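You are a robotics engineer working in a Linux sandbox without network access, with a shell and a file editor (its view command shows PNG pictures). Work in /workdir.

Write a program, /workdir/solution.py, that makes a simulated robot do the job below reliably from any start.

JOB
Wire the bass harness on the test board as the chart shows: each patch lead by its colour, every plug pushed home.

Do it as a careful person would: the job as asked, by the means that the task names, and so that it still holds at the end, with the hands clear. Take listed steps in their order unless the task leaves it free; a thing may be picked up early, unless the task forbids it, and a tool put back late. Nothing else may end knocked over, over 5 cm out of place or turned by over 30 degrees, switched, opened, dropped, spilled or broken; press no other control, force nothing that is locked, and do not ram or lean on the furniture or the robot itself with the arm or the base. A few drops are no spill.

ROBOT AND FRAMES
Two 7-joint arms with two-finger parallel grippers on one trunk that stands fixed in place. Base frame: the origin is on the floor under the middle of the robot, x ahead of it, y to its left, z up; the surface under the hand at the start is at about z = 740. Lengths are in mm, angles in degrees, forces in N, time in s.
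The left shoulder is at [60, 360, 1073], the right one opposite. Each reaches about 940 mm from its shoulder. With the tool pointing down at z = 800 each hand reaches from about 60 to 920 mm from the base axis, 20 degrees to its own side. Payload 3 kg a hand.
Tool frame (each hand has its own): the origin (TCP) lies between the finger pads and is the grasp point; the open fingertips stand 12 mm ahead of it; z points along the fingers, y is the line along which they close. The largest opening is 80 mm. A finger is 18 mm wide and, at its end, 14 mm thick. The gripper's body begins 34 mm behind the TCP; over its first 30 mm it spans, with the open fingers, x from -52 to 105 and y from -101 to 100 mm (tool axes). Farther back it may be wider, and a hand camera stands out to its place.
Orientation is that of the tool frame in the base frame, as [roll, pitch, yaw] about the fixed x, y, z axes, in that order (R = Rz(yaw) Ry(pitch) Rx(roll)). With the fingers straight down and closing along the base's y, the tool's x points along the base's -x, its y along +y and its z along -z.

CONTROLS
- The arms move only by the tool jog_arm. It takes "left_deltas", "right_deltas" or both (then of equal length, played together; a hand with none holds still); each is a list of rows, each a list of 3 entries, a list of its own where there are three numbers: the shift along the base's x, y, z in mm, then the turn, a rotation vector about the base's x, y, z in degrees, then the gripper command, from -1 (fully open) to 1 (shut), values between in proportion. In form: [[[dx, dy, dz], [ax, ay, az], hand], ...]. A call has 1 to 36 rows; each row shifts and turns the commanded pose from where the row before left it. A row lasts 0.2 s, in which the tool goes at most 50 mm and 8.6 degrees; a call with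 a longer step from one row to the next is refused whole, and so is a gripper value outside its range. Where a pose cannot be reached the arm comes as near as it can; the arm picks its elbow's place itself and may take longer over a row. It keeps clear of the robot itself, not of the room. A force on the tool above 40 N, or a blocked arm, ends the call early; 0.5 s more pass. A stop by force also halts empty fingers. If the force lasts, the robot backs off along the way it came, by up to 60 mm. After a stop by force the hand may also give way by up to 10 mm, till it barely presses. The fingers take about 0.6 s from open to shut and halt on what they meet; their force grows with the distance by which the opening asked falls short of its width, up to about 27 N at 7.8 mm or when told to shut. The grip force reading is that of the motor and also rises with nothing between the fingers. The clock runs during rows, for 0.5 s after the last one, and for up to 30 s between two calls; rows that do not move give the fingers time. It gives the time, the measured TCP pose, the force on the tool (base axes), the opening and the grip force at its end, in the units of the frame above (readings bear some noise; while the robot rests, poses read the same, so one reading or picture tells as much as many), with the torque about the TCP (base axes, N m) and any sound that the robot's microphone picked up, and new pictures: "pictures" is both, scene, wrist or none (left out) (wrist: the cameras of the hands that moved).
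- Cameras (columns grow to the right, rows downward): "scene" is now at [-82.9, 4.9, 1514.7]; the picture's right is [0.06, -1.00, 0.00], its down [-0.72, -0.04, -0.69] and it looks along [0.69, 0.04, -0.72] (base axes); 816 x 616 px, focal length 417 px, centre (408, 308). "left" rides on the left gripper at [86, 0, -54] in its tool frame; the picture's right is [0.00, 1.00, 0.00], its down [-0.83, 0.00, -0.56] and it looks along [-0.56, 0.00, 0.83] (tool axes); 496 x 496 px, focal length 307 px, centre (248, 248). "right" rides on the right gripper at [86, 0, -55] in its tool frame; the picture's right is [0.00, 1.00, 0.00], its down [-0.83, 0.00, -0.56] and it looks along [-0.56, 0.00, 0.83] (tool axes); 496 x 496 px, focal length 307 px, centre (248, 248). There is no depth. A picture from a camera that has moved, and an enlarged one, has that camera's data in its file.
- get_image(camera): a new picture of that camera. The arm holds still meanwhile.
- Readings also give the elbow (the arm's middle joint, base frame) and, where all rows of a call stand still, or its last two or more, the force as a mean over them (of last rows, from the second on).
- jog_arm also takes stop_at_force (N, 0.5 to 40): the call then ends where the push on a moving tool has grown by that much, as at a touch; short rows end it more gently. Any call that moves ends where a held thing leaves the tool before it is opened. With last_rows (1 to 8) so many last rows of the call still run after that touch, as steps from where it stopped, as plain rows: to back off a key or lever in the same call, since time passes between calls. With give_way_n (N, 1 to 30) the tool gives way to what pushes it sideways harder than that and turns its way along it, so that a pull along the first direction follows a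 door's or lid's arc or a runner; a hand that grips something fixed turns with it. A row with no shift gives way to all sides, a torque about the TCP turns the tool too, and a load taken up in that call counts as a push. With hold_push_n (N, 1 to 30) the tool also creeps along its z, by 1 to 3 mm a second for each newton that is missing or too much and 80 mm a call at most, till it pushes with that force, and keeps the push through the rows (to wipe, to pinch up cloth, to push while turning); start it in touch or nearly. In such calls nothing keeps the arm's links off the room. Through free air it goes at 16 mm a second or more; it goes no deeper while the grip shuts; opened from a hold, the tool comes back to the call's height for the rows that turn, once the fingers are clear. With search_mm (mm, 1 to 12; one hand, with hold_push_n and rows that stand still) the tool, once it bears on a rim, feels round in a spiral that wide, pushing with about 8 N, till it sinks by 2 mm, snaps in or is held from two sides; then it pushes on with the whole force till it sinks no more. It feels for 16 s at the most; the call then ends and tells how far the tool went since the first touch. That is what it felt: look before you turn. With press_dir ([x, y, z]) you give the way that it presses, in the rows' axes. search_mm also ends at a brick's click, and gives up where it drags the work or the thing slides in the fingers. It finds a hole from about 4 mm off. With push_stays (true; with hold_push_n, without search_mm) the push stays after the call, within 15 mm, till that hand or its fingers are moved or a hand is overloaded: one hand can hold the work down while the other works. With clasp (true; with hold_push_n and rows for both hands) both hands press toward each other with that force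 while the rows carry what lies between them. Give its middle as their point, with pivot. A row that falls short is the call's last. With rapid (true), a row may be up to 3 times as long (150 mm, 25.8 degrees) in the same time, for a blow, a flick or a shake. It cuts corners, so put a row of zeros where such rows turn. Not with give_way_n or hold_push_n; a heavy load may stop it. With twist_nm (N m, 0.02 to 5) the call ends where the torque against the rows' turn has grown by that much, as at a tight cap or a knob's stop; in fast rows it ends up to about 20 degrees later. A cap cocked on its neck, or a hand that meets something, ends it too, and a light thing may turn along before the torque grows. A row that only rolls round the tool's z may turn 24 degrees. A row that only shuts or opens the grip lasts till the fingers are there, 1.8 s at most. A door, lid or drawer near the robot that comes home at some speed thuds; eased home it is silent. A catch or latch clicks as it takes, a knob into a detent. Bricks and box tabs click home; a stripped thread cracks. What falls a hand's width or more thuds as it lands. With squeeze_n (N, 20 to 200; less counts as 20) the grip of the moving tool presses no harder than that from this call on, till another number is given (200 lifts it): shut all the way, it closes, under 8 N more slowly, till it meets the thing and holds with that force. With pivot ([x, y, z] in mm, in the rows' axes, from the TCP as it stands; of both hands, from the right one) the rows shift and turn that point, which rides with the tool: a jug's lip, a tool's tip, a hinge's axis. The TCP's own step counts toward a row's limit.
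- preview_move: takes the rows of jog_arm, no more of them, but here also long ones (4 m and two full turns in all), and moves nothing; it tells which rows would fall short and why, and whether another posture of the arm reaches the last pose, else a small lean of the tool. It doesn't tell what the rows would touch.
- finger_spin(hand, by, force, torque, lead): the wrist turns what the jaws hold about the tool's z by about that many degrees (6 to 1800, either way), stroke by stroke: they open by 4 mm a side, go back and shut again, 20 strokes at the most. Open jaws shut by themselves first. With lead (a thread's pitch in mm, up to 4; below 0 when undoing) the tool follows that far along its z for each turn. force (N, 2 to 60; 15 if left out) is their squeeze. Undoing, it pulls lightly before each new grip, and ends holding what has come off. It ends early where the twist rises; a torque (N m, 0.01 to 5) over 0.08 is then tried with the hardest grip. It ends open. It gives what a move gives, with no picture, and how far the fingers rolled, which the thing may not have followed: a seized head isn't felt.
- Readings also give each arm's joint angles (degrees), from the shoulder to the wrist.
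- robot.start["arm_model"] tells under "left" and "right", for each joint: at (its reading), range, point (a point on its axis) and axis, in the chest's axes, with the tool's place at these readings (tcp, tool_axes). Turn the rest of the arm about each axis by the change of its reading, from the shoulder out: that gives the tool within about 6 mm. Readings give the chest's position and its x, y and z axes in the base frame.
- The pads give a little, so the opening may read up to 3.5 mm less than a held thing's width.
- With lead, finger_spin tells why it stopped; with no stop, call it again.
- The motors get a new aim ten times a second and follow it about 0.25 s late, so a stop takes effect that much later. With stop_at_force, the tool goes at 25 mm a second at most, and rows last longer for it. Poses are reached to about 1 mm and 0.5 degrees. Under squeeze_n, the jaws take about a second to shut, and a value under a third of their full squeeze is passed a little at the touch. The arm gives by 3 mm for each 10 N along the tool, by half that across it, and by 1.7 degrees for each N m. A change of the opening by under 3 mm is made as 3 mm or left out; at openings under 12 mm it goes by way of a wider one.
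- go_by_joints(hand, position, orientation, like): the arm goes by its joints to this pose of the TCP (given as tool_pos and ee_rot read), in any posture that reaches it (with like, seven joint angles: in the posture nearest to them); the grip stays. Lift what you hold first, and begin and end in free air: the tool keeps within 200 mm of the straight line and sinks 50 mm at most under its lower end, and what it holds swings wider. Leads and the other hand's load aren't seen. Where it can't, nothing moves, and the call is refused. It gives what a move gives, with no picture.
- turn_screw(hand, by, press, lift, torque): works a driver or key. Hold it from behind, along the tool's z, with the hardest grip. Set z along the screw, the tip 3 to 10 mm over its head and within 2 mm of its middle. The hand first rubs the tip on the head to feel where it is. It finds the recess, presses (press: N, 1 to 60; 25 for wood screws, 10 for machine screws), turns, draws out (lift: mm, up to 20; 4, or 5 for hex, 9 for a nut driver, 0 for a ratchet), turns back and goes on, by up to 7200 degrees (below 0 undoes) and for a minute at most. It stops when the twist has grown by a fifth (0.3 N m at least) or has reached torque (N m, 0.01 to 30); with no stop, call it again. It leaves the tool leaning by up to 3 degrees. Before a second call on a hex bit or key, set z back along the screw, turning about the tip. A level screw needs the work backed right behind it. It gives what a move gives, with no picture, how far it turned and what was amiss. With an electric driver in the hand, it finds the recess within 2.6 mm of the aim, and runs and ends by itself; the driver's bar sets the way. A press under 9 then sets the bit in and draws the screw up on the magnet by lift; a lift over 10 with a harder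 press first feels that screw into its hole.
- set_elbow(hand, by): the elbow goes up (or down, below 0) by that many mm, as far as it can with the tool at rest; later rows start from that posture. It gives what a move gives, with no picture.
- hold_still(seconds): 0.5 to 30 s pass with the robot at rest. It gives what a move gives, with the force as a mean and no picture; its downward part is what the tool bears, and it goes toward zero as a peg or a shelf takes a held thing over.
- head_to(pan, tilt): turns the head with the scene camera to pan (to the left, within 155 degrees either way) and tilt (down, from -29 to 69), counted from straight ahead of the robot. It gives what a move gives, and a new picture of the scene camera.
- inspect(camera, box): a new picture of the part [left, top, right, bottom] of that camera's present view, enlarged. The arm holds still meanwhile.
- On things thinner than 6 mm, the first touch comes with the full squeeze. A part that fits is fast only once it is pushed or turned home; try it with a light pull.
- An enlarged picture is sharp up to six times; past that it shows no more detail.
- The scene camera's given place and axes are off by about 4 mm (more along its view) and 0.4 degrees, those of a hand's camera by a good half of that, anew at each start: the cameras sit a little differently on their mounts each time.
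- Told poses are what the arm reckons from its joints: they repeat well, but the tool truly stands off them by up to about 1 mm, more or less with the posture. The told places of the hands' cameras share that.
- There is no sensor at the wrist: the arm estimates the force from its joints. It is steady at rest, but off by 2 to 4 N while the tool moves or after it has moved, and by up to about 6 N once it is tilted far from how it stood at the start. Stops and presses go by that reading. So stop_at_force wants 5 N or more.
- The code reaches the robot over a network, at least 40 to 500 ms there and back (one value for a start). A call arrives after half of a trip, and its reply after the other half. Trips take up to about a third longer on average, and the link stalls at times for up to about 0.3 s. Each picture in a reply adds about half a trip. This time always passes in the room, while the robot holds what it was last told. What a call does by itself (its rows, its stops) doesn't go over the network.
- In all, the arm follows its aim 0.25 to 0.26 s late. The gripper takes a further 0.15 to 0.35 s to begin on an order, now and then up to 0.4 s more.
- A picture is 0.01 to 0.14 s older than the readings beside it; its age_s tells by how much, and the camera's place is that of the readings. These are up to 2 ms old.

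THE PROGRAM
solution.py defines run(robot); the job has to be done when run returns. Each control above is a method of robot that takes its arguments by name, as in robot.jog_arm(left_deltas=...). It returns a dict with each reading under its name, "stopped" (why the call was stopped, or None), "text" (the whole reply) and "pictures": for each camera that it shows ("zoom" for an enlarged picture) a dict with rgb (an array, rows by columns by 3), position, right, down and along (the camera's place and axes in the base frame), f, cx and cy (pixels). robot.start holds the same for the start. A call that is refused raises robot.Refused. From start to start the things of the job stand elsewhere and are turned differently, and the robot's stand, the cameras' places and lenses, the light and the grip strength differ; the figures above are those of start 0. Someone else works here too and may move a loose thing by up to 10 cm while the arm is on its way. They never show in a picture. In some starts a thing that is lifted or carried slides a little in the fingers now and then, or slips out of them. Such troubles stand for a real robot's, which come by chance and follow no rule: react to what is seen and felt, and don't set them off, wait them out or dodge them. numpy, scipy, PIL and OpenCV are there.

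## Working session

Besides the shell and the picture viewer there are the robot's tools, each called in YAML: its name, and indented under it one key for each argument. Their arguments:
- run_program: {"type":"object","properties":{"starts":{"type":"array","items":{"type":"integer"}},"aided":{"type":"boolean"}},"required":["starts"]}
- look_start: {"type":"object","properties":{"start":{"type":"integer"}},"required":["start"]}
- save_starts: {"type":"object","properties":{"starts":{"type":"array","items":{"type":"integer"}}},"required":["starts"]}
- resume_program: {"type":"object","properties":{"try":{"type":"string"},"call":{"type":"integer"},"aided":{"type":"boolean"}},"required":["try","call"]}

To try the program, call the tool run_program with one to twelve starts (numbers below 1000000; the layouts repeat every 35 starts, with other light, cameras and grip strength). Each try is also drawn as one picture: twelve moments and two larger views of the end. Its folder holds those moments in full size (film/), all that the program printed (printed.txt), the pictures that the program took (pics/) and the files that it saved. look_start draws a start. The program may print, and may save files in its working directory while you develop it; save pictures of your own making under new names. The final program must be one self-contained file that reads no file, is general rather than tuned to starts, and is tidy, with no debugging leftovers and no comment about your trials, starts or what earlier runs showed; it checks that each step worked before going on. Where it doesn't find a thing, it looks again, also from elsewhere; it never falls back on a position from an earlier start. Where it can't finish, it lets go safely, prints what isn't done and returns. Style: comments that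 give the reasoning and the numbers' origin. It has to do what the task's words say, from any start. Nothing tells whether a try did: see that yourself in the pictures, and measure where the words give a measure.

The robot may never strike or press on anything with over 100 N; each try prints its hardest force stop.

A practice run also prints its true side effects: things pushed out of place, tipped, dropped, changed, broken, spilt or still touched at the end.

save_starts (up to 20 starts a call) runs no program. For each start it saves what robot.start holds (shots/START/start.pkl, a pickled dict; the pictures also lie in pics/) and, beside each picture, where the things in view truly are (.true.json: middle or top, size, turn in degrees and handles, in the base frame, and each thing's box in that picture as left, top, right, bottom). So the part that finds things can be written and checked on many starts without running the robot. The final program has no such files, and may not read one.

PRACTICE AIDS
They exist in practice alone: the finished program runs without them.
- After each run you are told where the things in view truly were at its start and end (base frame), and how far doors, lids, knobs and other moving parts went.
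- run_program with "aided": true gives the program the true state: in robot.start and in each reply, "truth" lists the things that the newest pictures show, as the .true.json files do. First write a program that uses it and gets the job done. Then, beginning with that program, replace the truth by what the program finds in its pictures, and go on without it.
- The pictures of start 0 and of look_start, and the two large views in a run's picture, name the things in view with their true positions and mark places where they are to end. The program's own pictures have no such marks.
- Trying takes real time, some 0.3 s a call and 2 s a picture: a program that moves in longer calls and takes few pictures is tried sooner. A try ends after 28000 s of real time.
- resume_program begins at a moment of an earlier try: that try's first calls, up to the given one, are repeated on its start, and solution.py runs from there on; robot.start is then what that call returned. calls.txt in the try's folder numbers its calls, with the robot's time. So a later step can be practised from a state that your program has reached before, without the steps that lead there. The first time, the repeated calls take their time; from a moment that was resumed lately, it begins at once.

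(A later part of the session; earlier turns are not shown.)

run_program:
  starts: [38,42,47,53,54,55,61,62,64,66,67,69]

```text
start 38: the program ran to its end; ended at 872 s after 401 calls; force stops 1, the hardest at 40 N; side effects: none; picture: runs/019_start38/film.png
truly, at the start (base frame, mm): red patch lead middle [455.0, 344.0, 743.0]; red plug middle [558.0, 344.0, 746.0], turned -100.0 degrees; red plug middle [551.0, 307.0, 746.0], turned -100.0 degrees; white patch lead middle [692.0, -331.0, 744.0]; white plug middle [755.0, -243.0, 746.0], turned -64.0 degrees; white plug middle [771.0, -277.0, 746.0], turned -64.0 degrees; blue patch lead middle [408.0, 212.0, 743.0]; blue plug middle [513.0, 226.0, 746.0], turned -93.0 degrees; blue plug middle [512.0, 188.0, 746.0], turned -93.0 degrees; green patch lead middle [667.0, -402.0, 743.0]; green plug middle [762.0, -449.0, 746.0], turned -127.0 degrees; green plug middle [739.0, -479.0, 746.0], turned -127.0 degrees; wiring chart middle [785.0, 58.0, 873.0], turned -91.0 degrees
truly, at the end (base frame, mm): red patch lead middle [487.0, 71.0, 763.0]; red plug middle [579.0, -11.0, 780.0], turned 90.0 degrees; red plug middle [579.0, 153.0, 780.0], turned 90.0 degrees; white patch lead middle [485.0, -5.0, 762.0]; white plug middle [581.0, 65.0, 780.0], turned -90.0 degrees; white plug middle [581.0, -47.0, 780.0], turned -90.0 degrees; blue patch lead middle [483.0, -141.0, 761.0]; blue plug middle [581.0, -83.0, 780.0], turned -90.0 degrees; blue plug middle [582.0, -195.0, 780.0], turned -90.0 degrees; green patch lead middle [489.0, -194.0, 762.0]; green plug middle [582.0, -119.0, 780.0], turned -90.0 degrees; green plug middle [580.0, -283.0, 780.0], turned -90.0 degrees
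Trying again: the green lead's cord can't be reached.
Trying again: the green lead's cord can't be reached.
Trying again: the green lead's cord can't be reached.
Trying again: the green lead's cord can't be reached.
Trying again: the green lead's cord can't be reached.
Trying again: the green lead's cord can't be reached.
Trying again: the right arm was stopped: stopped in row 9 (right hand): the force on the tool changed by as much as was asked; the commanded pose now lies on the row's line, as far along as the tool got.
Trying again: the fingers came down on something.
All eight plugs are home.

start 42: the program ran to its end; ended at 583 s after 287 calls; force stops 0; side effects: none; picture: runs/019_start42/film.png
truly, at the start (base frame, mm): red patch lead middle [519.0, 284.0, 743.0]; red plug middle [617.0, 317.0, 746.0], turned -82.0 degrees; red plug middle [622.0, 279.0, 746.0], turned -82.0 degrees; white patch lead middle [750.0, -371.0, 743.0]; white plug middle [840.0, -338.0, 746.0], turned -124.0 degrees; white plug middle [819.0, -369.0, 746.0], turned -124.0 degrees; blue patch lead middle [494.0, 138.0, 743.0]; blue plug middle [572.0, 209.0, 746.0], turned -58.0 degrees; blue plug middle [592.0, 177.0, 746.0], turned -58.0 degrees; green patch lead middle [697.0, -496.0, 743.0]; green plug middle [802.0, -506.0, 746.0], turned -106.0 degrees; green plug middle [792.0, -543.0, 746.0], turned -106.0 degrees; wiring chart middle [856.0, -79.0, 873.0], turned -90.0 degrees
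truly, at the end (base frame, mm): red patch lead middle [538.0, 20.0, 761.0]; red plug middle [629.0, 103.0, 780.0], turned -90.0 degrees; red plug middle [629.0, -61.0, 780.0], turned -90.0 degrees; white patch lead middle [540.0, -17.0, 763.0]; white plug middle [632.0, -97.0, 780.0], turned 90.0 degrees; white plug middle [631.0, 15.0, 780.0], turned 90.0 degrees; blue patch lead middle [532.0, -188.0, 760.0]; blue plug middle [632.0, -133.0, 780.0], turned -90.0 degrees; blue plug middle [631.0, -245.0, 780.0], turned -90.0 degrees; green patch lead middle [539.0, -251.0, 762.0]; green plug middle [631.0, -169.0, 780.0], turned -90.0 degrees; green plug middle [632.0, -333.0, 780.0], turned -90.0 degrees
All eight plugs are home.

start 47: the program ran to its end; ended at 871 s after 404 calls; force stops 2, the hardest at 40 N; side effects: none; picture: runs/019_start47/film.png
truly, at the start (base frame, mm): red patch lead middle [639.0, 285.0, 743.0]; red plug middle [729.0, 336.0, 746.0], turned -71.0 degrees; red plug middle [742.0, 300.0, 746.0], turned -71.0 degrees; white patch lead middle [564.0, -427.0, 743.0]; white plug middle [669.0, -411.0, 746.0], turned -91.0 degrees; white plug middle [668.0, -449.0, 746.0], turned -91.0 degrees; blue patch lead middle [751.0, 76.0, 797.0]; blue plug middle [829.0, 102.0, 746.0], turned -88.0 degrees; blue plug middle [830.0, 64.0, 746.0], turned -88.0 degrees; green patch lead middle [729.0, -494.0, 743.0]; green plug middle [832.0, -527.0, 746.0], turned -126.0 degrees; green plug middle [810.0, -558.0, 746.0], turned -126.0 degrees
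truly, at the end (base frame, mm): red patch lead middle [588.0, 21.0, 762.0]; red plug middle [679.0, 103.0, 780.0], turned -90.0 degrees; red plug middle [679.0, -61.0, 780.0], turned -90.0 degrees; white patch lead middle [582.0, -41.0, 764.0]; white plug middle [682.0, -97.0, 780.0], turned 90.0 degrees; white plug middle [681.0, 15.0, 780.0], turned 90.0 degrees; blue patch lead middle [603.0, -152.0, 771.0]; blue plug middle [682.0, -245.0, 780.0], turned 87.0 degrees; blue plug middle [682.0, -133.0, 780.0], turned -91.0 degrees; green patch lead middle [588.0, -257.0, 762.0]; green plug middle [682.0, -169.0, 780.0], turned -90.0 degrees; green plug middle [682.0, -333.0, 780.0], turned -90.0 degrees
Trying again: the fingers missed the white cord.
Trying again: the blue plug isn't where it was.
Trying again: the blue plug isn't where it was.
Trying again: the blue plug isn't where it was.
Trying again: the blue plug sits badly in the fingers.
Trying again: the blue plug sits badly in the fingers.
Trying again: the blue plug sits badly in the fingers.
Trying again: the blue plug sits badly in the fingers.
All eight plugs are home.

start 53: the program ran to its end; ended at 551 s after 267 calls; force stops 0; side effects: none; picture: runs/019_start53/film.png
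truly, at the start (base frame, mm): red patch lead middle [814.0, 235.0, 743.0]; red plug middle [896.0, 298.0, 746.0], turned -66.0 degrees; red plug middle [913.0, 265.0, 746.0], turned -62.0 degrees; white patch lead middle [584.0, -435.0, 743.0]; white plug middle [685.0, -403.0, 746.0], turned -83.0 degrees; white plug middle [690.0, -440.0, 746.0], turned -83.0 degrees; blue patch lead middle [787.0, 209.0, 746.0]; blue plug middle [890.0, 186.0, 746.0], turned -112.0 degrees; blue plug middle [875.0, 150.0, 746.0], turned -114.0 degrees; green patch lead middle [815.0, -529.0, 743.0]; green plug middle [903.0, -470.0, 746.0], turned -67.0 degrees; green plug middle [918.0, -505.0, 746.0], turned -67.0 degrees
truly, at the end (base frame, mm): red patch lead middle [638.0, 22.0, 761.0]; red plug middle [729.0, 103.0, 780.0], turned -90.0 degrees; red plug middle [729.0, -61.0, 780.0], turned -91.0 degrees; white patch lead middle [631.0, -40.0, 771.0]; white plug middle [732.0, -97.0, 780.0], turned 90.0 degrees; white plug middle [731.0, 15.0, 780.0], turned 90.0 degrees; blue patch lead middle [632.0, -189.0, 762.0]; blue plug middle [732.0, -245.0, 780.0], turned 90.0 degrees; blue plug middle [732.0, -133.0, 780.0], turned 90.0 degrees; green patch lead middle [637.0, -250.0, 765.0]; green plug middle [732.0, -169.0, 780.0], turned -90.0 degrees; green plug middle [732.0, -333.0, 780.0], turned -90.0 degrees
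All eight plugs are home.

start 54: the program ran to its end; ended at 779 s after 361 calls; force stops 1, the hardest at 40 N; side effects: none; picture: runs/019_start54/film.png
truly, at the start (base frame, mm): red patch lead middle [681.0, 298.0, 743.0]; red plug middle [772.0, 348.0, 746.0], turned -72.0 degrees; red plug middle [783.0, 312.0, 746.0], turned -72.0 degrees; white patch lead middle [577.0, -265.0, 743.0]; white plug middle [681.0, -243.0, 746.0], turned -89.0 degrees; white plug middle [682.0, -281.0, 746.0], turned -89.0 degrees; blue patch lead middle [825.0, 167.0, 770.0]; blue plug middle [915.0, 169.0, 746.0], turned -94.0 degrees; blue plug middle [912.0, 131.0, 746.0], turned -94.0 degrees; green patch lead middle [825.0, -479.0, 743.0]; green plug middle [916.0, -423.0, 746.0], turned -69.0 degrees; green plug middle [929.0, -459.0, 746.0], turned -69.0 degrees
truly, at the end (base frame, mm): red patch lead middle [638.0, 72.0, 760.0]; red plug middle [729.0, 153.0, 780.0], turned -90.0 degrees; red plug middle [729.0, -11.0, 780.0], turned -91.0 degrees; white patch lead middle [631.0, 10.0, 767.0]; white plug middle [731.0, 65.0, 780.0], turned 90.0 degrees; blue patch lead middle [648.0, -145.0, 771.0]; blue plug middle [731.0, -83.0, 780.0], turned 89.0 degrees; blue plug middle [732.0, -195.0, 780.0], turned -101.0 degrees; green patch lead middle [635.0, -197.0, 776.0]; green plug middle [732.0, -119.0, 780.0], turned -90.0 degrees; green plug middle [732.0, -283.0, 780.0], turned -90.0 degrees; wiring chart middle [962.0, -153.0, 873.0], turned -89.0 degrees
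Trying again: the blue cord isn't where it was.
Trying again: the fingers missed the blue cord.
Trying again: the left arm didn't reach its aim.
Trying again: the fingers missed the blue cord.
Trying again: the fingers missed the green cord.
Stopped: the left arm didn't reach its aim.
All eight plugs are home.

start 55: the program ran to its end; ended at 2046 s after 947 calls; force stops 4, the hardest at 40 N; side effects: none; picture: runs/019_start55/film.png
truly, at the start (base frame, mm): red patch lead middle [463.0, 419.0, 743.0]; red plug middle [571.0, 431.0, 746.0], turned -90.0 degrees; red plug middle [557.0, 399.0, 746.0], turned -86.0 degrees; white patch lead middle [632.0, -364.0, 743.0]; white plug middle [718.0, -303.0, 746.0], turned -65.0 degrees; white plug middle [734.0, -337.0, 746.0], turned -65.0 degrees; blue patch lead middle [424.0, 376.0, 744.0]; blue plug middle [521.0, 350.0, 746.0], turned -119.0 degrees; blue plug middle [514.0, 311.0, 746.0], turned -118.0 degrees; green patch lead middle [550.0, -357.0, 744.0]; green plug middle [656.0, -358.0, 746.0], turned -102.0 degrees; green plug middle [648.0, -396.0, 746.0], turned -101.0 degrees; wiring chart middle [830.0, -23.0, 873.0], turned -92.0 degrees
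truly, at the end (base frame, mm): red patch lead middle [487.0, 171.0, 766.0]; red plug middle [579.0, 89.0, 780.0], turned 90.0 degrees; white patch lead middle [481.0, 109.0, 767.0]; white plug middle [581.0, 53.0, 780.0], turned 90.0 degrees; blue patch lead middle [422.0, 433.0, 751.0]; blue plug middle [508.0, 421.0, 748.0], turned 15.0 degrees; blue plug middle [497.0, 441.0, 746.0], turned 38.0 degrees; green patch lead middle [494.0, -118.0, 761.0]; green plug middle [581.0, -19.0, 780.0], turned -90.0 degrees; green plug middle [582.0, -183.0, 780.0], turned -90.0 degrees
Trying again: the blue plug isn't where it was.
Trying again: the blue plug isn't where it was.
Trying again: the blue plug isn't where it was.
Trying again: the fingers came down on something.
Trying again: the blue cord isn't where it was.
Trying again: the right arm didn't reach its aim.
Trying again: the fingers came down on something.
Trying again: the right arm didn't reach its aim.
Trying again: the right arm didn't reach its aim.
Trying again: the right arm didn't reach its aim.
Trying again: the right arm didn't reach its aim.
Trying again: the right arm didn't reach its aim.
Trying again: the right arm didn't reach its aim.
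Trying again: the right arm didn't reach its aim.
Trying again: the right arm didn't reach its aim.
Trying again: the right arm didn't reach its aim.
Trying again: the right arm didn't reach its aim.
Trying again: the right arm didn't reach its aim.
Trying again: the right arm didn't reach its aim.
Trying again: the green plug sits badly in the fingers.
Trying again: the green plug isn't where it was.
Trying again: the green plug isn't where it was.
Trying again: the blue cord isn't where it was.
Trying again: the right arm didn't reach its aim.
Trying again: the right arm didn't reach its aim.
Trying again: the blue lead's cord can't be reached.
Trying again: the right arm didn't reach its aim.
Trying again: the right arm didn't reach its aim.
Trying again: the fingers came down on something.
Trying again: the blue lead's cord can't be reached.
Trying again: the right arm didn't reach its aim.
Trying again: the right arm didn't reach its aim.
Trying again: the blue lead's cord can't be reached.
Trying again: the right arm didn't reach its aim.
Trying again: the right arm didn't reach its aim.
Trying again: the fingers came down on something.
Trying again: the blue lead's cord can't be reached.
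Trying again: the blue lead's cord can't be reached.
Trying again: the right arm didn't reach its aim.
Trying again: the right arm didn't reach its aim.
Trying again: the fingers missed the blue cord.
Not done, these leads aren't home: blue.

start 61: the program ran to its end; ended at 674 s after 289 calls; force stops 1, the hardest at 40 N; side effects: none; picture: runs/019_start61/film.png
truly, at the start (base frame, mm): red patch lead middle [789.0, 432.0, 744.0]; red plug middle [893.0, 423.0, 746.0], turned -110.0 degrees; red plug middle [880.0, 387.0, 746.0], turned -109.0 degrees; white patch lead middle [788.0, -310.0, 743.0]; white plug middle [873.0, -247.0, 746.0], turned -65.0 degrees; white plug middle [890.0, -282.0, 746.0], turned -64.0 degrees; blue patch lead middle [691.0, 408.0, 743.0]; blue plug middle [796.0, 418.0, 746.0], turned -95.0 degrees; blue plug middle [793.0, 380.0, 746.0], turned -95.0 degrees; green patch lead middle [774.0, -301.0, 745.0]; green plug middle [864.0, -354.0, 746.0], turned -129.0 degrees; green plug middle [844.0, -380.0, 746.0], turned -133.0 degrees; wiring chart middle [884.0, 50.0, 873.0], turned -91.0 degrees
truly, at the end (base frame, mm): red patch lead middle [587.0, 174.0, 764.0]; red plug middle [679.0, 89.0, 780.0], turned 90.0 degrees; white patch lead middle [582.0, 109.0, 764.0]; white plug middle [681.0, 53.0, 780.0], turned 90.0 degrees; white plug middle [681.0, 165.0, 780.0], turned 90.0 degrees; blue patch lead middle [582.0, -40.0, 761.0]; blue plug middle [681.0, 17.0, 780.0], turned -90.0 degrees; blue plug middle [681.0, -95.0, 780.0], turned -90.0 degrees; green patch lead middle [587.0, -100.0, 764.0]; green plug middle [681.0, -19.0, 780.0], turned -90.0 degrees; green plug middle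 [682.0, -183.0, 780.0], turned -90.0 degrees
Trying again: the fingers missed the red cord.
All eight plugs are home.

start 62: the program ran to its end; ended at 919 s after 403 calls; force stops 1, the hardest at 40 N; side effects: none; picture: runs/019_start62/film.png
truly, at the start (base frame, mm): red patch lead middle [731.0, 258.0, 743.0]; red plug middle [833.0, 245.0, 746.0], turned -108.0 degrees; red plug middle [821.0, 208.0, 746.0], turned -108.0 degrees; white patch lead middle [602.0, -391.0, 743.0]; white plug middle [705.0, -415.0, 746.0], turned -114.0 degrees; white plug middle [690.0, -450.0, 746.0], turned -114.0 degrees; blue patch lead middle [615.0, 273.0, 743.0]; blue plug middle [721.0, 262.0, 746.0], turned -106.0 degrees; blue plug middle [710.0, 225.0, 746.0], turned -106.0 degrees; green patch lead middle [521.0, -510.0, 743.0]; green plug middle [625.0, -489.0, 746.0], turned -89.0 degrees; green plug middle [625.0, -527.0, 746.0], turned -89.0 degrees
truly, at the end (base frame, mm): red patch lead middle [589.0, 15.0, 773.0]; red plug middle [629.0, -61.0, 780.0], turned 90.0 degrees; red plug middle [629.0, 103.0, 780.0], turned 90.0 degrees; white patch lead middle [532.0, -41.0, 761.0]; white plug middle [631.0, 15.0, 780.0], turned -90.0 degrees; white plug middle [632.0, -97.0, 780.0], turned -90.0 degrees; blue patch lead middle [532.0, -189.0, 763.0]; blue plug middle [632.0, -245.0, 780.0], turned 90.0 degrees; blue plug middle [632.0, -133.0, 780.0], turned 90.0 degrees; green patch lead middle [537.0, -250.0, 764.0]; green plug middle [632.0, -169.0, 780.0], turned -90.0 degrees; green plug middle [632.0, -333.0, 780.0], turned -90.0 degrees
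Trying again: the red plug isn't where it was.
Trying again: the red plug isn't where it was.
Trying again: the red plug isn't where it was.
Trying again: the red cord isn't where it was.
Trying again: the right arm was stopped: stopped in row 17 (right hand): the force on the tool changed by as much as was asked; the commanded pose now lies on the row's line, as far along as the tool got.
Trying again: the fingers missed the green plug.
All eight plugs are home.

start 64: the program ran to its end; ended at 3636 s after 1503 calls; force stops 3, the hardest at 40 N; side effects: none; picture: runs/019_start64/film.png
truly, at the start (base frame, mm): red patch lead middle [700.0, 395.0, 747.0]; red plug middle [783.0, 454.0, 746.0], turned -65.0 degrees; red plug middle [799.0, 419.0, 746.0], turned -65.0 degrees; white patch lead middle [809.0, -196.0, 745.0]; white plug middle [885.0, -145.0, 746.0], turned -111.0 degrees; white plug middle [872.0, -180.0, 746.0], turned -111.0 degrees; blue patch lead middle [622.0, 386.0, 743.0]; blue plug middle [727.0, 371.0, 746.0], turned -109.0 degrees; blue plug middle [715.0, 335.0, 746.0], turned -109.0 degrees; green patch lead middle [737.0, -267.0, 743.0]; green plug middle [845.0, -273.0, 746.0], turned -109.0 degrees; green plug middle [832.0, -309.0, 746.0], turned -109.0 degrees
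truly, at the end (base frame, mm): red patch lead middle [587.0, 171.0, 761.0]; red plug middle [679.0, 89.0, 779.0], turned 90.0 degrees; red plug middle [679.0, 253.0, 780.0], turned 90.0 degrees; white patch lead middle [601.0, 93.0, 780.0]; white plug middle [681.0, 53.0, 780.0], turned 90.0 degrees; blue patch lead middle [588.0, -28.0, 780.0]; blue plug middle [680.0, -95.0, 780.0], turned 90.0 degrees; blue plug middle [681.0, 17.0, 780.0], turned 90.0 degrees; green patch lead middle [519.0, 19.0, 743.0]; green plug middle [681.0, -19.0, 780.0], turned 90.0 degrees
stopped in row 17 (left hand): the force on the tool changed by as much as was asked; the commanded pose now lies on the row's line, as far along as the tool got.
Trying again: the fingers missed the blue cord.
Trying again: the fingers missed the blue cord.
Trying again: the left arm didn't reach its aim.
Trying again: the blue plug sits badly in the fingers.
Trying again: the blue plug sits badly in the fingers.
Trying again: the green plug isn't where it was.
Trying again: the green plug isn't where it was.
Trying again: the green plug isn't where it was.
Trying again: the right arm was stopped: stopped in row 18 (right hand): the force on the tool changed by as much as was asked; the commanded pose now lies on the row's line, as far along as the tool got.
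Trying again: the fingers missed the green cord.
Trying again: the right arm didn't reach its aim.
Trying again: the green lead is nowhere to be seen.
Trying again: the green lead is nowhere to be seen.
Trying again: the white plug sits badly in the fingers.
Trying again: the fingers missed the white cord.
Trying again: the fingers missed the white cord.
Trying again: the white cord isn't where it was.
Trying again: the left arm didn't reach its aim.
Trying again: the fingers missed the white cord.
Trying again: the right arm was stopped: stopped in row 4 (right hand): the held thing left the tool; the commanded pose is now the measured one.
Trying again: the white cord isn't where it was.
Trying again: the white lead slipped out of the fingers.
Trying again: the green lead is nowhere to be seen.
Trying again: the green lead is nowhere to be seen.
Trying again: the green lead is nowhere to be seen.
Trying again: the green lead is nowhere to be seen.
Trying again: the green lead is nowhere to be seen.
Trying again: the right arm didn't reach its aim.
Trying again: the green lead is nowhere to be seen.
Trying again: the green lead is nowhere to be seen.
Trying again: the green lead is nowhere to be seen.
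Trying again: the green lead is nowhere to be seen.
Trying again: the green lead is nowhere to be seen.
Trying again: the green lead is nowhere to be seen.
Trying again: the green lead is nowhere to be seen.
Trying again: the right arm didn't reach its aim.
Trying again: the green lead is nowhere to be seen.
Trying again: the green lead is nowhere to be seen.
Trying again: the green lead is nowhere to be seen.
Trying again: the green lead is nowhere to be seen.
Not done, these leads aren't home: green.

start 66: the program ran to its end; ended at 604 s after 273 calls; force stops 1, the hardest at 40 N; side effects: none; picture: runs/019_start66/film.png
truly, at the start (base frame, mm): red patch lead middle [776.0, 356.0, 743.0]; red plug middle [879.0, 353.0, 746.0], turned -102.0 degrees; red plug middle [871.0, 316.0, 746.0], turned -102.0 degrees; white patch lead middle [765.0, -290.0, 743.0]; white plug middle [860.0, -244.0, 746.0], turned -75.0 degrees; white plug middle [871.0, -281.0, 746.0], turned -75.0 degrees; blue patch lead middle [678.0, 430.0, 743.0]; blue plug middle [779.0, 399.0, 746.0], turned -117.0 degrees; blue plug middle [762.0, 365.0, 746.0], turned -117.0 degrees; green patch lead middle [781.0, -385.0, 743.0]; green plug middle [869.0, -326.0, 746.0], turned -67.0 degrees; green plug middle [884.0, -360.0, 746.0], turned -66.0 degrees; wiring chart middle [926.0, 16.0, 873.0], turned -85.0 degrees
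truly, at the end (base frame, mm): red patch lead middle [588.0, 171.0, 762.0]; white patch lead middle [581.0, 109.0, 769.0]; white plug middle [681.0, 53.0, 780.0], turned 90.0 degrees; blue patch lead middle [581.0, -38.0, 765.0]; blue plug middle [681.0, -95.0, 780.0], turned 90.0 degrees; blue plug middle [681.0, 17.0, 780.0], turned 90.0 degrees; green patch lead middle [586.0, -101.0, 770.0]; green plug middle [682.0, -183.0, 780.0], turned 90.0 degrees; green plug middle [681.0, -19.0, 780.0], turned 90.0 degrees
All eight plugs are home.

start 67: the program ran to its end; ended at 595 s after 268 calls; force stops 0; side effects: none; picture: runs/019_start67/film.png
truly, at the start (base frame, mm): red patch lead middle [785.0, 278.0, 745.0]; red plug middle [877.0, 301.0, 746.0], turned -88.0 degrees; red plug middle [878.0, 263.0, 746.0], turned -88.0 degrees; white patch lead middle [676.0, -401.0, 743.0]; white plug middle [775.0, -364.0, 746.0], turned -80.0 degrees; white plug middle [782.0, -401.0, 746.0], turned -79.0 degrees; blue patch lead middle [621.0, 306.0, 743.0]; blue plug middle [725.0, 289.0, 746.0], turned -110.0 degrees; blue plug middle [713.0, 253.0, 746.0], turned -110.0 degrees; green patch lead middle [618.0, -491.0, 743.0]; green plug middle [717.0, -454.0, 746.0], turned -80.0 degrees; green plug middle [724.0, -492.0, 746.0], turned -80.0 degrees
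truly, at the end (base frame, mm): red patch lead middle [641.0, 67.0, 763.0]; red plug middle [729.0, -11.0, 780.0], turned 90.0 degrees; red plug middle [729.0, 153.0, 780.0], turned 90.0 degrees; white patch lead middle [631.0, 10.0, 766.0]; blue patch lead middle [632.0, -138.0, 762.0]; blue plug middle [732.0, -195.0, 780.0], turned 90.0 degrees; blue plug middle [731.0, -83.0, 780.0], turned 90.0 degrees; green patch lead middle [638.0, -202.0, 763.0]; green plug middle [732.0, -119.0, 780.0], turned -90.0 degrees; green plug middle [732.0, -283.0, 780.0], turned -90.0 degrees
All eight plugs are home.

start 69: the program ran to its end; ended at 892 s after 406 calls; force stops 4, the hardest at 40 N; side effects: none; picture: runs/019_start69/film.png
truly, at the start (base frame, mm): red patch lead middle [791.0, 262.0, 743.0]; white patch lead middle [532.0, -382.0, 743.0]; white plug middle [615.0, -316.0, 746.0], turned -62.0 degrees; white plug middle [633.0, -350.0, 746.0], turned -62.0 degrees; blue patch lead middle [625.0, 253.0, 743.0]; blue plug middle [703.0, 325.0, 746.0], turned -58.0 degrees; blue plug middle [723.0, 293.0, 746.0], turned -58.0 degrees; green patch lead middle [769.0, -327.0, 743.0]; green plug middle [874.0, -343.0, 746.0], turned -109.0 degrees; green plug middle [862.0, -379.0, 746.0], turned -109.0 degrees
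truly, at the end (base frame, mm): red patch lead middle [591.0, 128.0, 762.0]; white patch lead middle [582.0, 58.0, 764.0]; blue patch lead middle [585.0, -95.0, 760.0]; blue plug middle [681.0, -33.0, 780.0], turned -90.0 degrees; blue plug middle [681.0, -145.0, 780.0], turned -90.0 degrees; green patch lead middle [588.0, -152.0, 764.0]; green plug middle [682.0, -233.0, 780.0], turned 90.0 degrees; green plug middle [681.0, -69.0, 780.0], turned 90.0 degrees
Trying again: the red plug sits badly in the fingers.
Trying again: the red plug sits badly in the fingers.
Trying again: the red plug sits badly in the fingers.
Trying again: the red lead's cord can't be reached.
Trying again: the fingers missed the blue cord.
Trying again: the fingers missed the blue cord.
All eight plugs are home.
```

```bash
cd /workdir && wc -l src/*.py && cat src/p1_model.py src/p2_see.py
```

```text
   24 src/debug.py
  141 src/p1_model.py
  140 src/p2_see.py
  179 src/p3_leads.py
  123 src/p4_close.py
  182 src/p5_arm.py
  631 src/p6_job.py
 1420 total
"""Wire the bass harness on the test board as its chart shows.

The head camera finds the board, the chart and the leads, and the wiring is read off the chart.
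Then, lead by lead in the chart's order:
  1. The lead is lifted by the middle of its cord till both plugs hang free, and is laid down
     before its sockets while the hand draws back, so that both plugs point at the board.
  2. Each plug is taken by its barrel, measured in the fingers, set before its socket (measured
     by the same hand camera) and pushed in till it snaps.
At the end every socket is looked at once more.

Lengths are in mm, angles in degrees, places in the base frame. On the board, u runs forward
from the plane of the sockets and v to the left from the middle of their row.
"""
import itertools
from dataclasses import dataclass, field

import cv2
import numpy as np
from scipy import sparse, spatial
from scipy.spatial.transform import Rotation

HANDS = ("left", "right")
COLOURS = ("red", "white", "blue", "green")     # in the order of the chart's list

# ---- Sizes of the things, as measured in camera pictures ---------------------------------------
TABLE = 740.0                                   # height of the table top (task description)
TABLE_FRONT = -245.0                            # u of its front edge
SOCKET_V = (218.0, 130.0, 54.0, 18.0, -18.0, -54.0, -130.0, -218.0)     # left to right
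SOCKET_UP = 40.0                                # their axes over the table
RING_R = 7.5                                    # the metal ring round each socket
BASE = (-5, 88, -266, 266, 16)                  # u from, to, v from, to, height
BLOCKS = ((0, 50, 186, 250, 77),                # battery
          (0, 48, 104, 156, 66), (9, 35, 80, 180, 84),          # neck pickup: box, bar
          (0, 72, -78, 78, 62), (33, 57, -58, 58, 80),          # preamp: box, knobs
          (0, 48, -156, -104, 66), (9, 35, -180, -80, 84),      # bridge pickup: box, bar
          (0, 50, -250, -186, 70))              # output jack
CHART_WIDE, CHART_HIGH, CHART_LEAN = 420.0, 302.0, 30.0         # the printed face
CHART_DEEP = 173.0                              # its wedge-shaped stand
TERMINAL_X = (-167.0, -99.5, -44.5, -15.0, 15.0, 44.5, 99.5, 167.0)     # dots of the diagram
TERMINAL_Y = 191.0                              # and their height along the face
BARREL_R, BARREL_HALF = 5.5, 14.0               # the coloured part of a plug
RIM_R = 6.0                                     # its outline at the ends
BOOT, BOOT_R = 9.0, 3.8                         # the black sleeve behind it
PIN = {"red": 9.5, "white": 14.0, "blue": 14.0, "green": 14.0}
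CORD_R, CORD_LONG = 2.0, 340.0

# ---- The hand, in its tool frame (task description; the split into parts from pictures) --------
FINGER_END, FINGER_HALF, FINGER_THICK = 12.0, 9.0, 14.0
PAD_X, PAD_THICK, PAD_TIP, PAD_REAR = 9.0, 9.15, 9.15, -5.35    # a finger's dark pad, as drawn
HAND_PARTS = ((-24, 32, -101, 101, -100, -34),  # body: x from, to, y from, to, z from, to
              (-53, -24, -17, 17, -86, -48),    # box opposite the camera
              (32, 110, -14, 14, -90, -50),     # camera on its bracket
              (-55, 55, -55, 55, -260, -100))   # wrist


class Failed(Exception):
    """A step didn't work; the text says which."""


def heading(angle):
    """The level unit vector at this angle from the base's x."""
    a = np.radians(angle)
    return np.stack([np.cos(a), np.sin(a), np.zeros_like(a)], -1)


def wrap(angle):
    return (angle + 180.0) % 360.0 - 180.0


def corners(x0, x1, y0, y1, z0, z1):
    return np.array(list(itertools.product((x0, x1), (y0, y1), (z0, z1))), float)


def tool_axes(yaw, pitch=0.0, roll=0.0):
    """The tool's axes as columns. At zero the fingers point down and close along y, with the
    camera on the robot's side; pitch swings the fingers forward, roll to the left."""
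    turn = Rotation.from_euler("ZXY", [yaw, roll, -pitch], degrees=True)
    return turn.as_matrix() @ np.diag([-1.0, 1.0, -1.0])


@dataclass
class Frame:
    """A place on the table and a direction: the board's or the chart's own coordinates."""
    x: float
    y: float
    yaw: float

    def axes(self):
        return np.array([heading(self.yaw), heading(self.yaw + 90), [0, 0, 1]])

    def to_base(self, local):
        return np.asarray(local, float) @ self.axes() + [self.x, self.y, TABLE]

    def to_local(self, point):
        return (np.asarray(point, float) - [self.x, self.y, TABLE]) @ self.axes().T


def socket_place(board, socket):
    return board.to_base([0, SOCKET_V[socket], SOCKET_UP])


def chart_point(chart, right, up):
    """A point of the chart's face, counted from the middle of its lower edge."""
    lean = np.radians(CHART_LEAN)
    right, up = np.broadcast_arrays(right, up)
    return chart.to_base(np.stack([up * np.sin(lean), -right, up * np.cos(lean)], -1))


def block_corners(board):
    return [board.to_base(corners(*block[:4], BASE[4], block[4])) for block in BLOCKS]


def chart_corners(chart):
    """The chart's stand, with 8 mm to spare."""
    half, top = CHART_WIDE / 2 + 8, CHART_HIGH * np.cos(np.radians(CHART_LEAN)) + 8
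    return chart.to_base(np.vstack([corners(-8, CHART_DEEP, -half, half, 0, 0),
                                    corners(CHART_DEEP - 30, CHART_DEEP, -half, half, top, top)]))


def clearance(points, board, chart):
    """How far each point stays from the board and the chart; zero inside them."""
    local = board.to_local(points)
    gap = np.full(local.shape[:-1], np.inf)
    for u0, u1, v0, v1, top in (BASE,) + BLOCKS:
        outside = np.maximum(np.maximum([u0, v0, -99] - local, local - [u1, v1, top]), 0)
        gap = np.minimum(gap, np.linalg.norm(outside, axis=-1))
    u, v, z = np.moveaxis(chart.to_local(points), -1, 0)
    lean = np.radians(CHART_LEAN)
    to_chart = np.maximum.reduce([z * np.sin(lean) - u * np.cos(lean), abs(v) - CHART_WIDE / 2,
                                  z - CHART_HIGH * np.cos(lean), u - CHART_DEEP])
    # The chart is placed by the head camera alone, whose error is some 10 mm at that distance.
    return np.minimum(gap, np.maximum(to_chart - 12, 0))


def finger_corners(opening, side):
    """A convex hull round one finger, which thickens outward toward the hand's body."""
    w = opening / 2
    hull = np.vstack([corners(-9.5, 9.5, w, w + FINGER_THICK, FINGER_END, FINGER_END),
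                      corners(-10, 10, w, w + 17, -10, -10),
                      corners(-13, 13, w + 8, w + 36, -34, -34)])
    return hull * [1, side, 1]


# ==== Pictures ==================================================================================

class View:
    """A picture with its camera. `shift` corrects the told place of the camera, and `hidden`
    lists convex bodies (by their corners) that cover parts of the picture."""

    def __init__(self, picture, shift=0.0, hidden=()):
        self.rgb = np.asarray(picture["rgb"], np.float32)
        self.place = np.asarray(picture["position"], float) + shift
        self.axes = np.array([picture["right"], picture["down"], picture["along"]], float)
        self.f = float(picture["f"])
        self.centre = np.array([picture["cx"], picture["cy"]]) - 0.5    # as an array index
        self.free = self.uncovered(hidden)

    def project(self, points):
        d = (np.asarray(points, float) - self.place) @ self.axes.T
        return self.centre + self.f * d[..., :2] / np.maximum(d[..., 2:], 1.0)

    def uncovered(self, bodies):
        mask = np.ones(self.rgb.shape[:2], np.float32)
        for body in bodies:
            outline = cv2.convexHull(np.clip(self.project(body), -2e4, 2e4).astype(np.int32))
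            cv2.fillConvexPoly(mask, outline, 0)
        return mask

    def sample(self, points, image=None):
        """The picture (or an image made from it) where these points of space appear."""
        return read(self.rgb if image is None else image, self.project(points))

    def sees(self, points):
        pixel = self.project(points)
        inside = ((pixel >= 0) & (pixel <= np.array(self.free.shape[::-1]) - 1)).all(-1)
        return inside & (read(self.free, pixel) > 0.99)


def read(image, pixels):
    """Interpolated values of an image at (column, row) pairs in an array of any shape."""
    flat = np.asarray(pixels, np.float32).reshape(-1, 2)
    count, wide = len(flat), 4096               # remap takes no more than 32767 in a row
    flat = np.resize(flat, (-(-count // wide), min(count, wide), 2))
    values = cv2.remap(image, flat, None, cv2.INTER_LINEAR, borderMode=cv2.BORDER_REPLICATE)
    return values.reshape((-1,) + image.shape[2:])[:count].reshape(np.shape(pixels)[:-1] + image.shape[2:])


def log_of(rgb):
    """Logarithms make contrasts independent of the light; the offset tames noise in the dark."""
    return np.log(np.maximum(rgb, 0) + 12.0)


def disc(diameter):
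    return cv2.getStructuringElement(cv2.MORPH_ELLIPSE, (diameter, diameter))


def level_grid(x0, x1, y0, y1, z):
    """Points 1 mm apart on a level plane; the first index runs along x, the second along y."""
    x, y = np.meshgrid(np.arange(x0, x1), np.arange(y0, y1), indexing="ij")
    return np.stack([x, y, np.full(x.shape, z)], -1)


def tints(log):
    """How red, blue and green each pixel is, scaled to about 1 on a lead. Wood and floor tiles
    are reddish too, but hold far more green than blue, which the red lead doesn't."""
    r, g, b = np.moveaxis(log, -1, 0)
    return {"red": (r - g - 0.9 * np.maximum(g - b - 0.15, 0)) / 1.1,
            "blue": (b - np.maximum(r, g)) / 0.7,
            "green": (g - np.maximum(r, b)) / 0.7}


# ==== Finding the board and the chart ===========================================================

def find_board(view):
    """The board by its row of eight bright rings with dark holes, or None."""
    grid = level_grid(400, 1000, -500, 450, TABLE + SOCKET_UP)
    grey = log_of(view.sample(grid).mean(-1))
    radius = np.hypot(*np.mgrid[-12:13, -12:13])

    def mean_over(mask):
        return cv2.filter2D(grey, -1, (mask / mask.sum()).astype(np.float32))

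    ring = mean_over((radius > 3.5) & (radius < 6.3))
    rings = np.minimum(ring - mean_over((radius > 8.5) & (radius < 11)),
                       2 * (ring - mean_over(radius < 1.5)))
    rings = np.clip(cv2.dilate(rings, disc(3)), 0, 0.6) / 0.6 * view.sees(grid)
    best, board = 0.7, None                     # at least this share of the rings must show
    for yaw in np.arange(-20, 20.1, 0.4):
        steps = np.rint(np.outer(SOCKET_V, heading(yaw + 90)[:2])).astype(int)
        score = np.mean([np.roll(rings, -step, (0, 1)) for step in steps], 0)
        score = cv2.GaussianBlur(score.astype(np.float32), (0, 0), 1)
        if score.max() > best:
            best = score.max()
            board = Frame(*grid[np.unravel_index(score.argmax(), score.shape)][:2], yaw)
    return board


def find_chart(view, board, guess=None):
    """The chart by the upper and side edges of its white face, or None. The blue channel sets
    it off best from the beige wall."""
    blue = log_of(cv2.GaussianBlur(view.rgb[..., 2], (0, 0), 0.8))
    half, along = CHART_WIDE / 2, np.linspace(0.03, 0.97, 14)
    side = CHART_HIGH * (0.25 + 0.75 * along)   # the board may hide the lowest quarter

    def rim(inset):
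        return np.vstack([chart_point(Frame(0, 0, 0), a, b) for a, b in (
            (CHART_WIDE * along - half, CHART_HIGH - inset), (inset - half, side), (half - inset, side))])

    def search(xs, ys, yaws, inset):
        best, found = 0.0, None
        places = np.stack(np.meshgrid(xs, ys, [0.0]), -1).reshape(-1, 1, 3)
        for yaw in yaws:
            inner, outer = (view.sample(places + rim(d) @ Frame(0, 0, yaw).axes(), blue) for d in (inset, -inset))
            score = np.clip(inner - outer, -0.3, 0.3).mean(1) / 0.3
            if score.max() > best:
                best, found = score.max(), Frame(*places[score.argmax(), 0, :2], yaw)
        return found, best

    if guess is None:
        guess, _ = search(board.x + np.arange(60, 330, 6), board.y + np.arange(-330, 330, 6),
                          board.yaw + np.arange(-24, 25, 3), 7)
    score = 0.0
    for step, inset in ((2.0, 4.0), (0.7, 1.5)):
        if guess is not None:
            near = np.arange(-6, 7) * step
            guess, score = search(guess.x + near, guess.y + near, guess.yaw + near / 3, inset)
    return guess if score > 0.55 else None


def read_chart(view, chart):
    """The two sockets of each colour, or None. The diagram shows the sockets in their order on
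    the board, each with a dot from which a wire of the lead's colour runs down."""
    paper = np.median(log_of(view.sample(chart_point(chart, np.linspace(-190, 190, 40), 45.0))), 0)
    wiring = {colour: [] for colour in COLOURS}
    for socket, x in enumerate(TERMINAL_X):
        strip = chart_point(chart, x + np.arange(-7, 7.1, 0.5)[:, None], TERMINAL_Y - np.arange(0.0, 18))
        strength = {colour: np.median(tint, 1).max()
                    for colour, tint in tints(log_of(view.sample(strip)) - paper).items()}
        colour = max(strength, key=strength.get)
        wiring[colour if strength[colour] > 0.35 else "white"].append(socket)
    return wiring if all(len(pair) == 2 for pair in wiring.values()) else None
```

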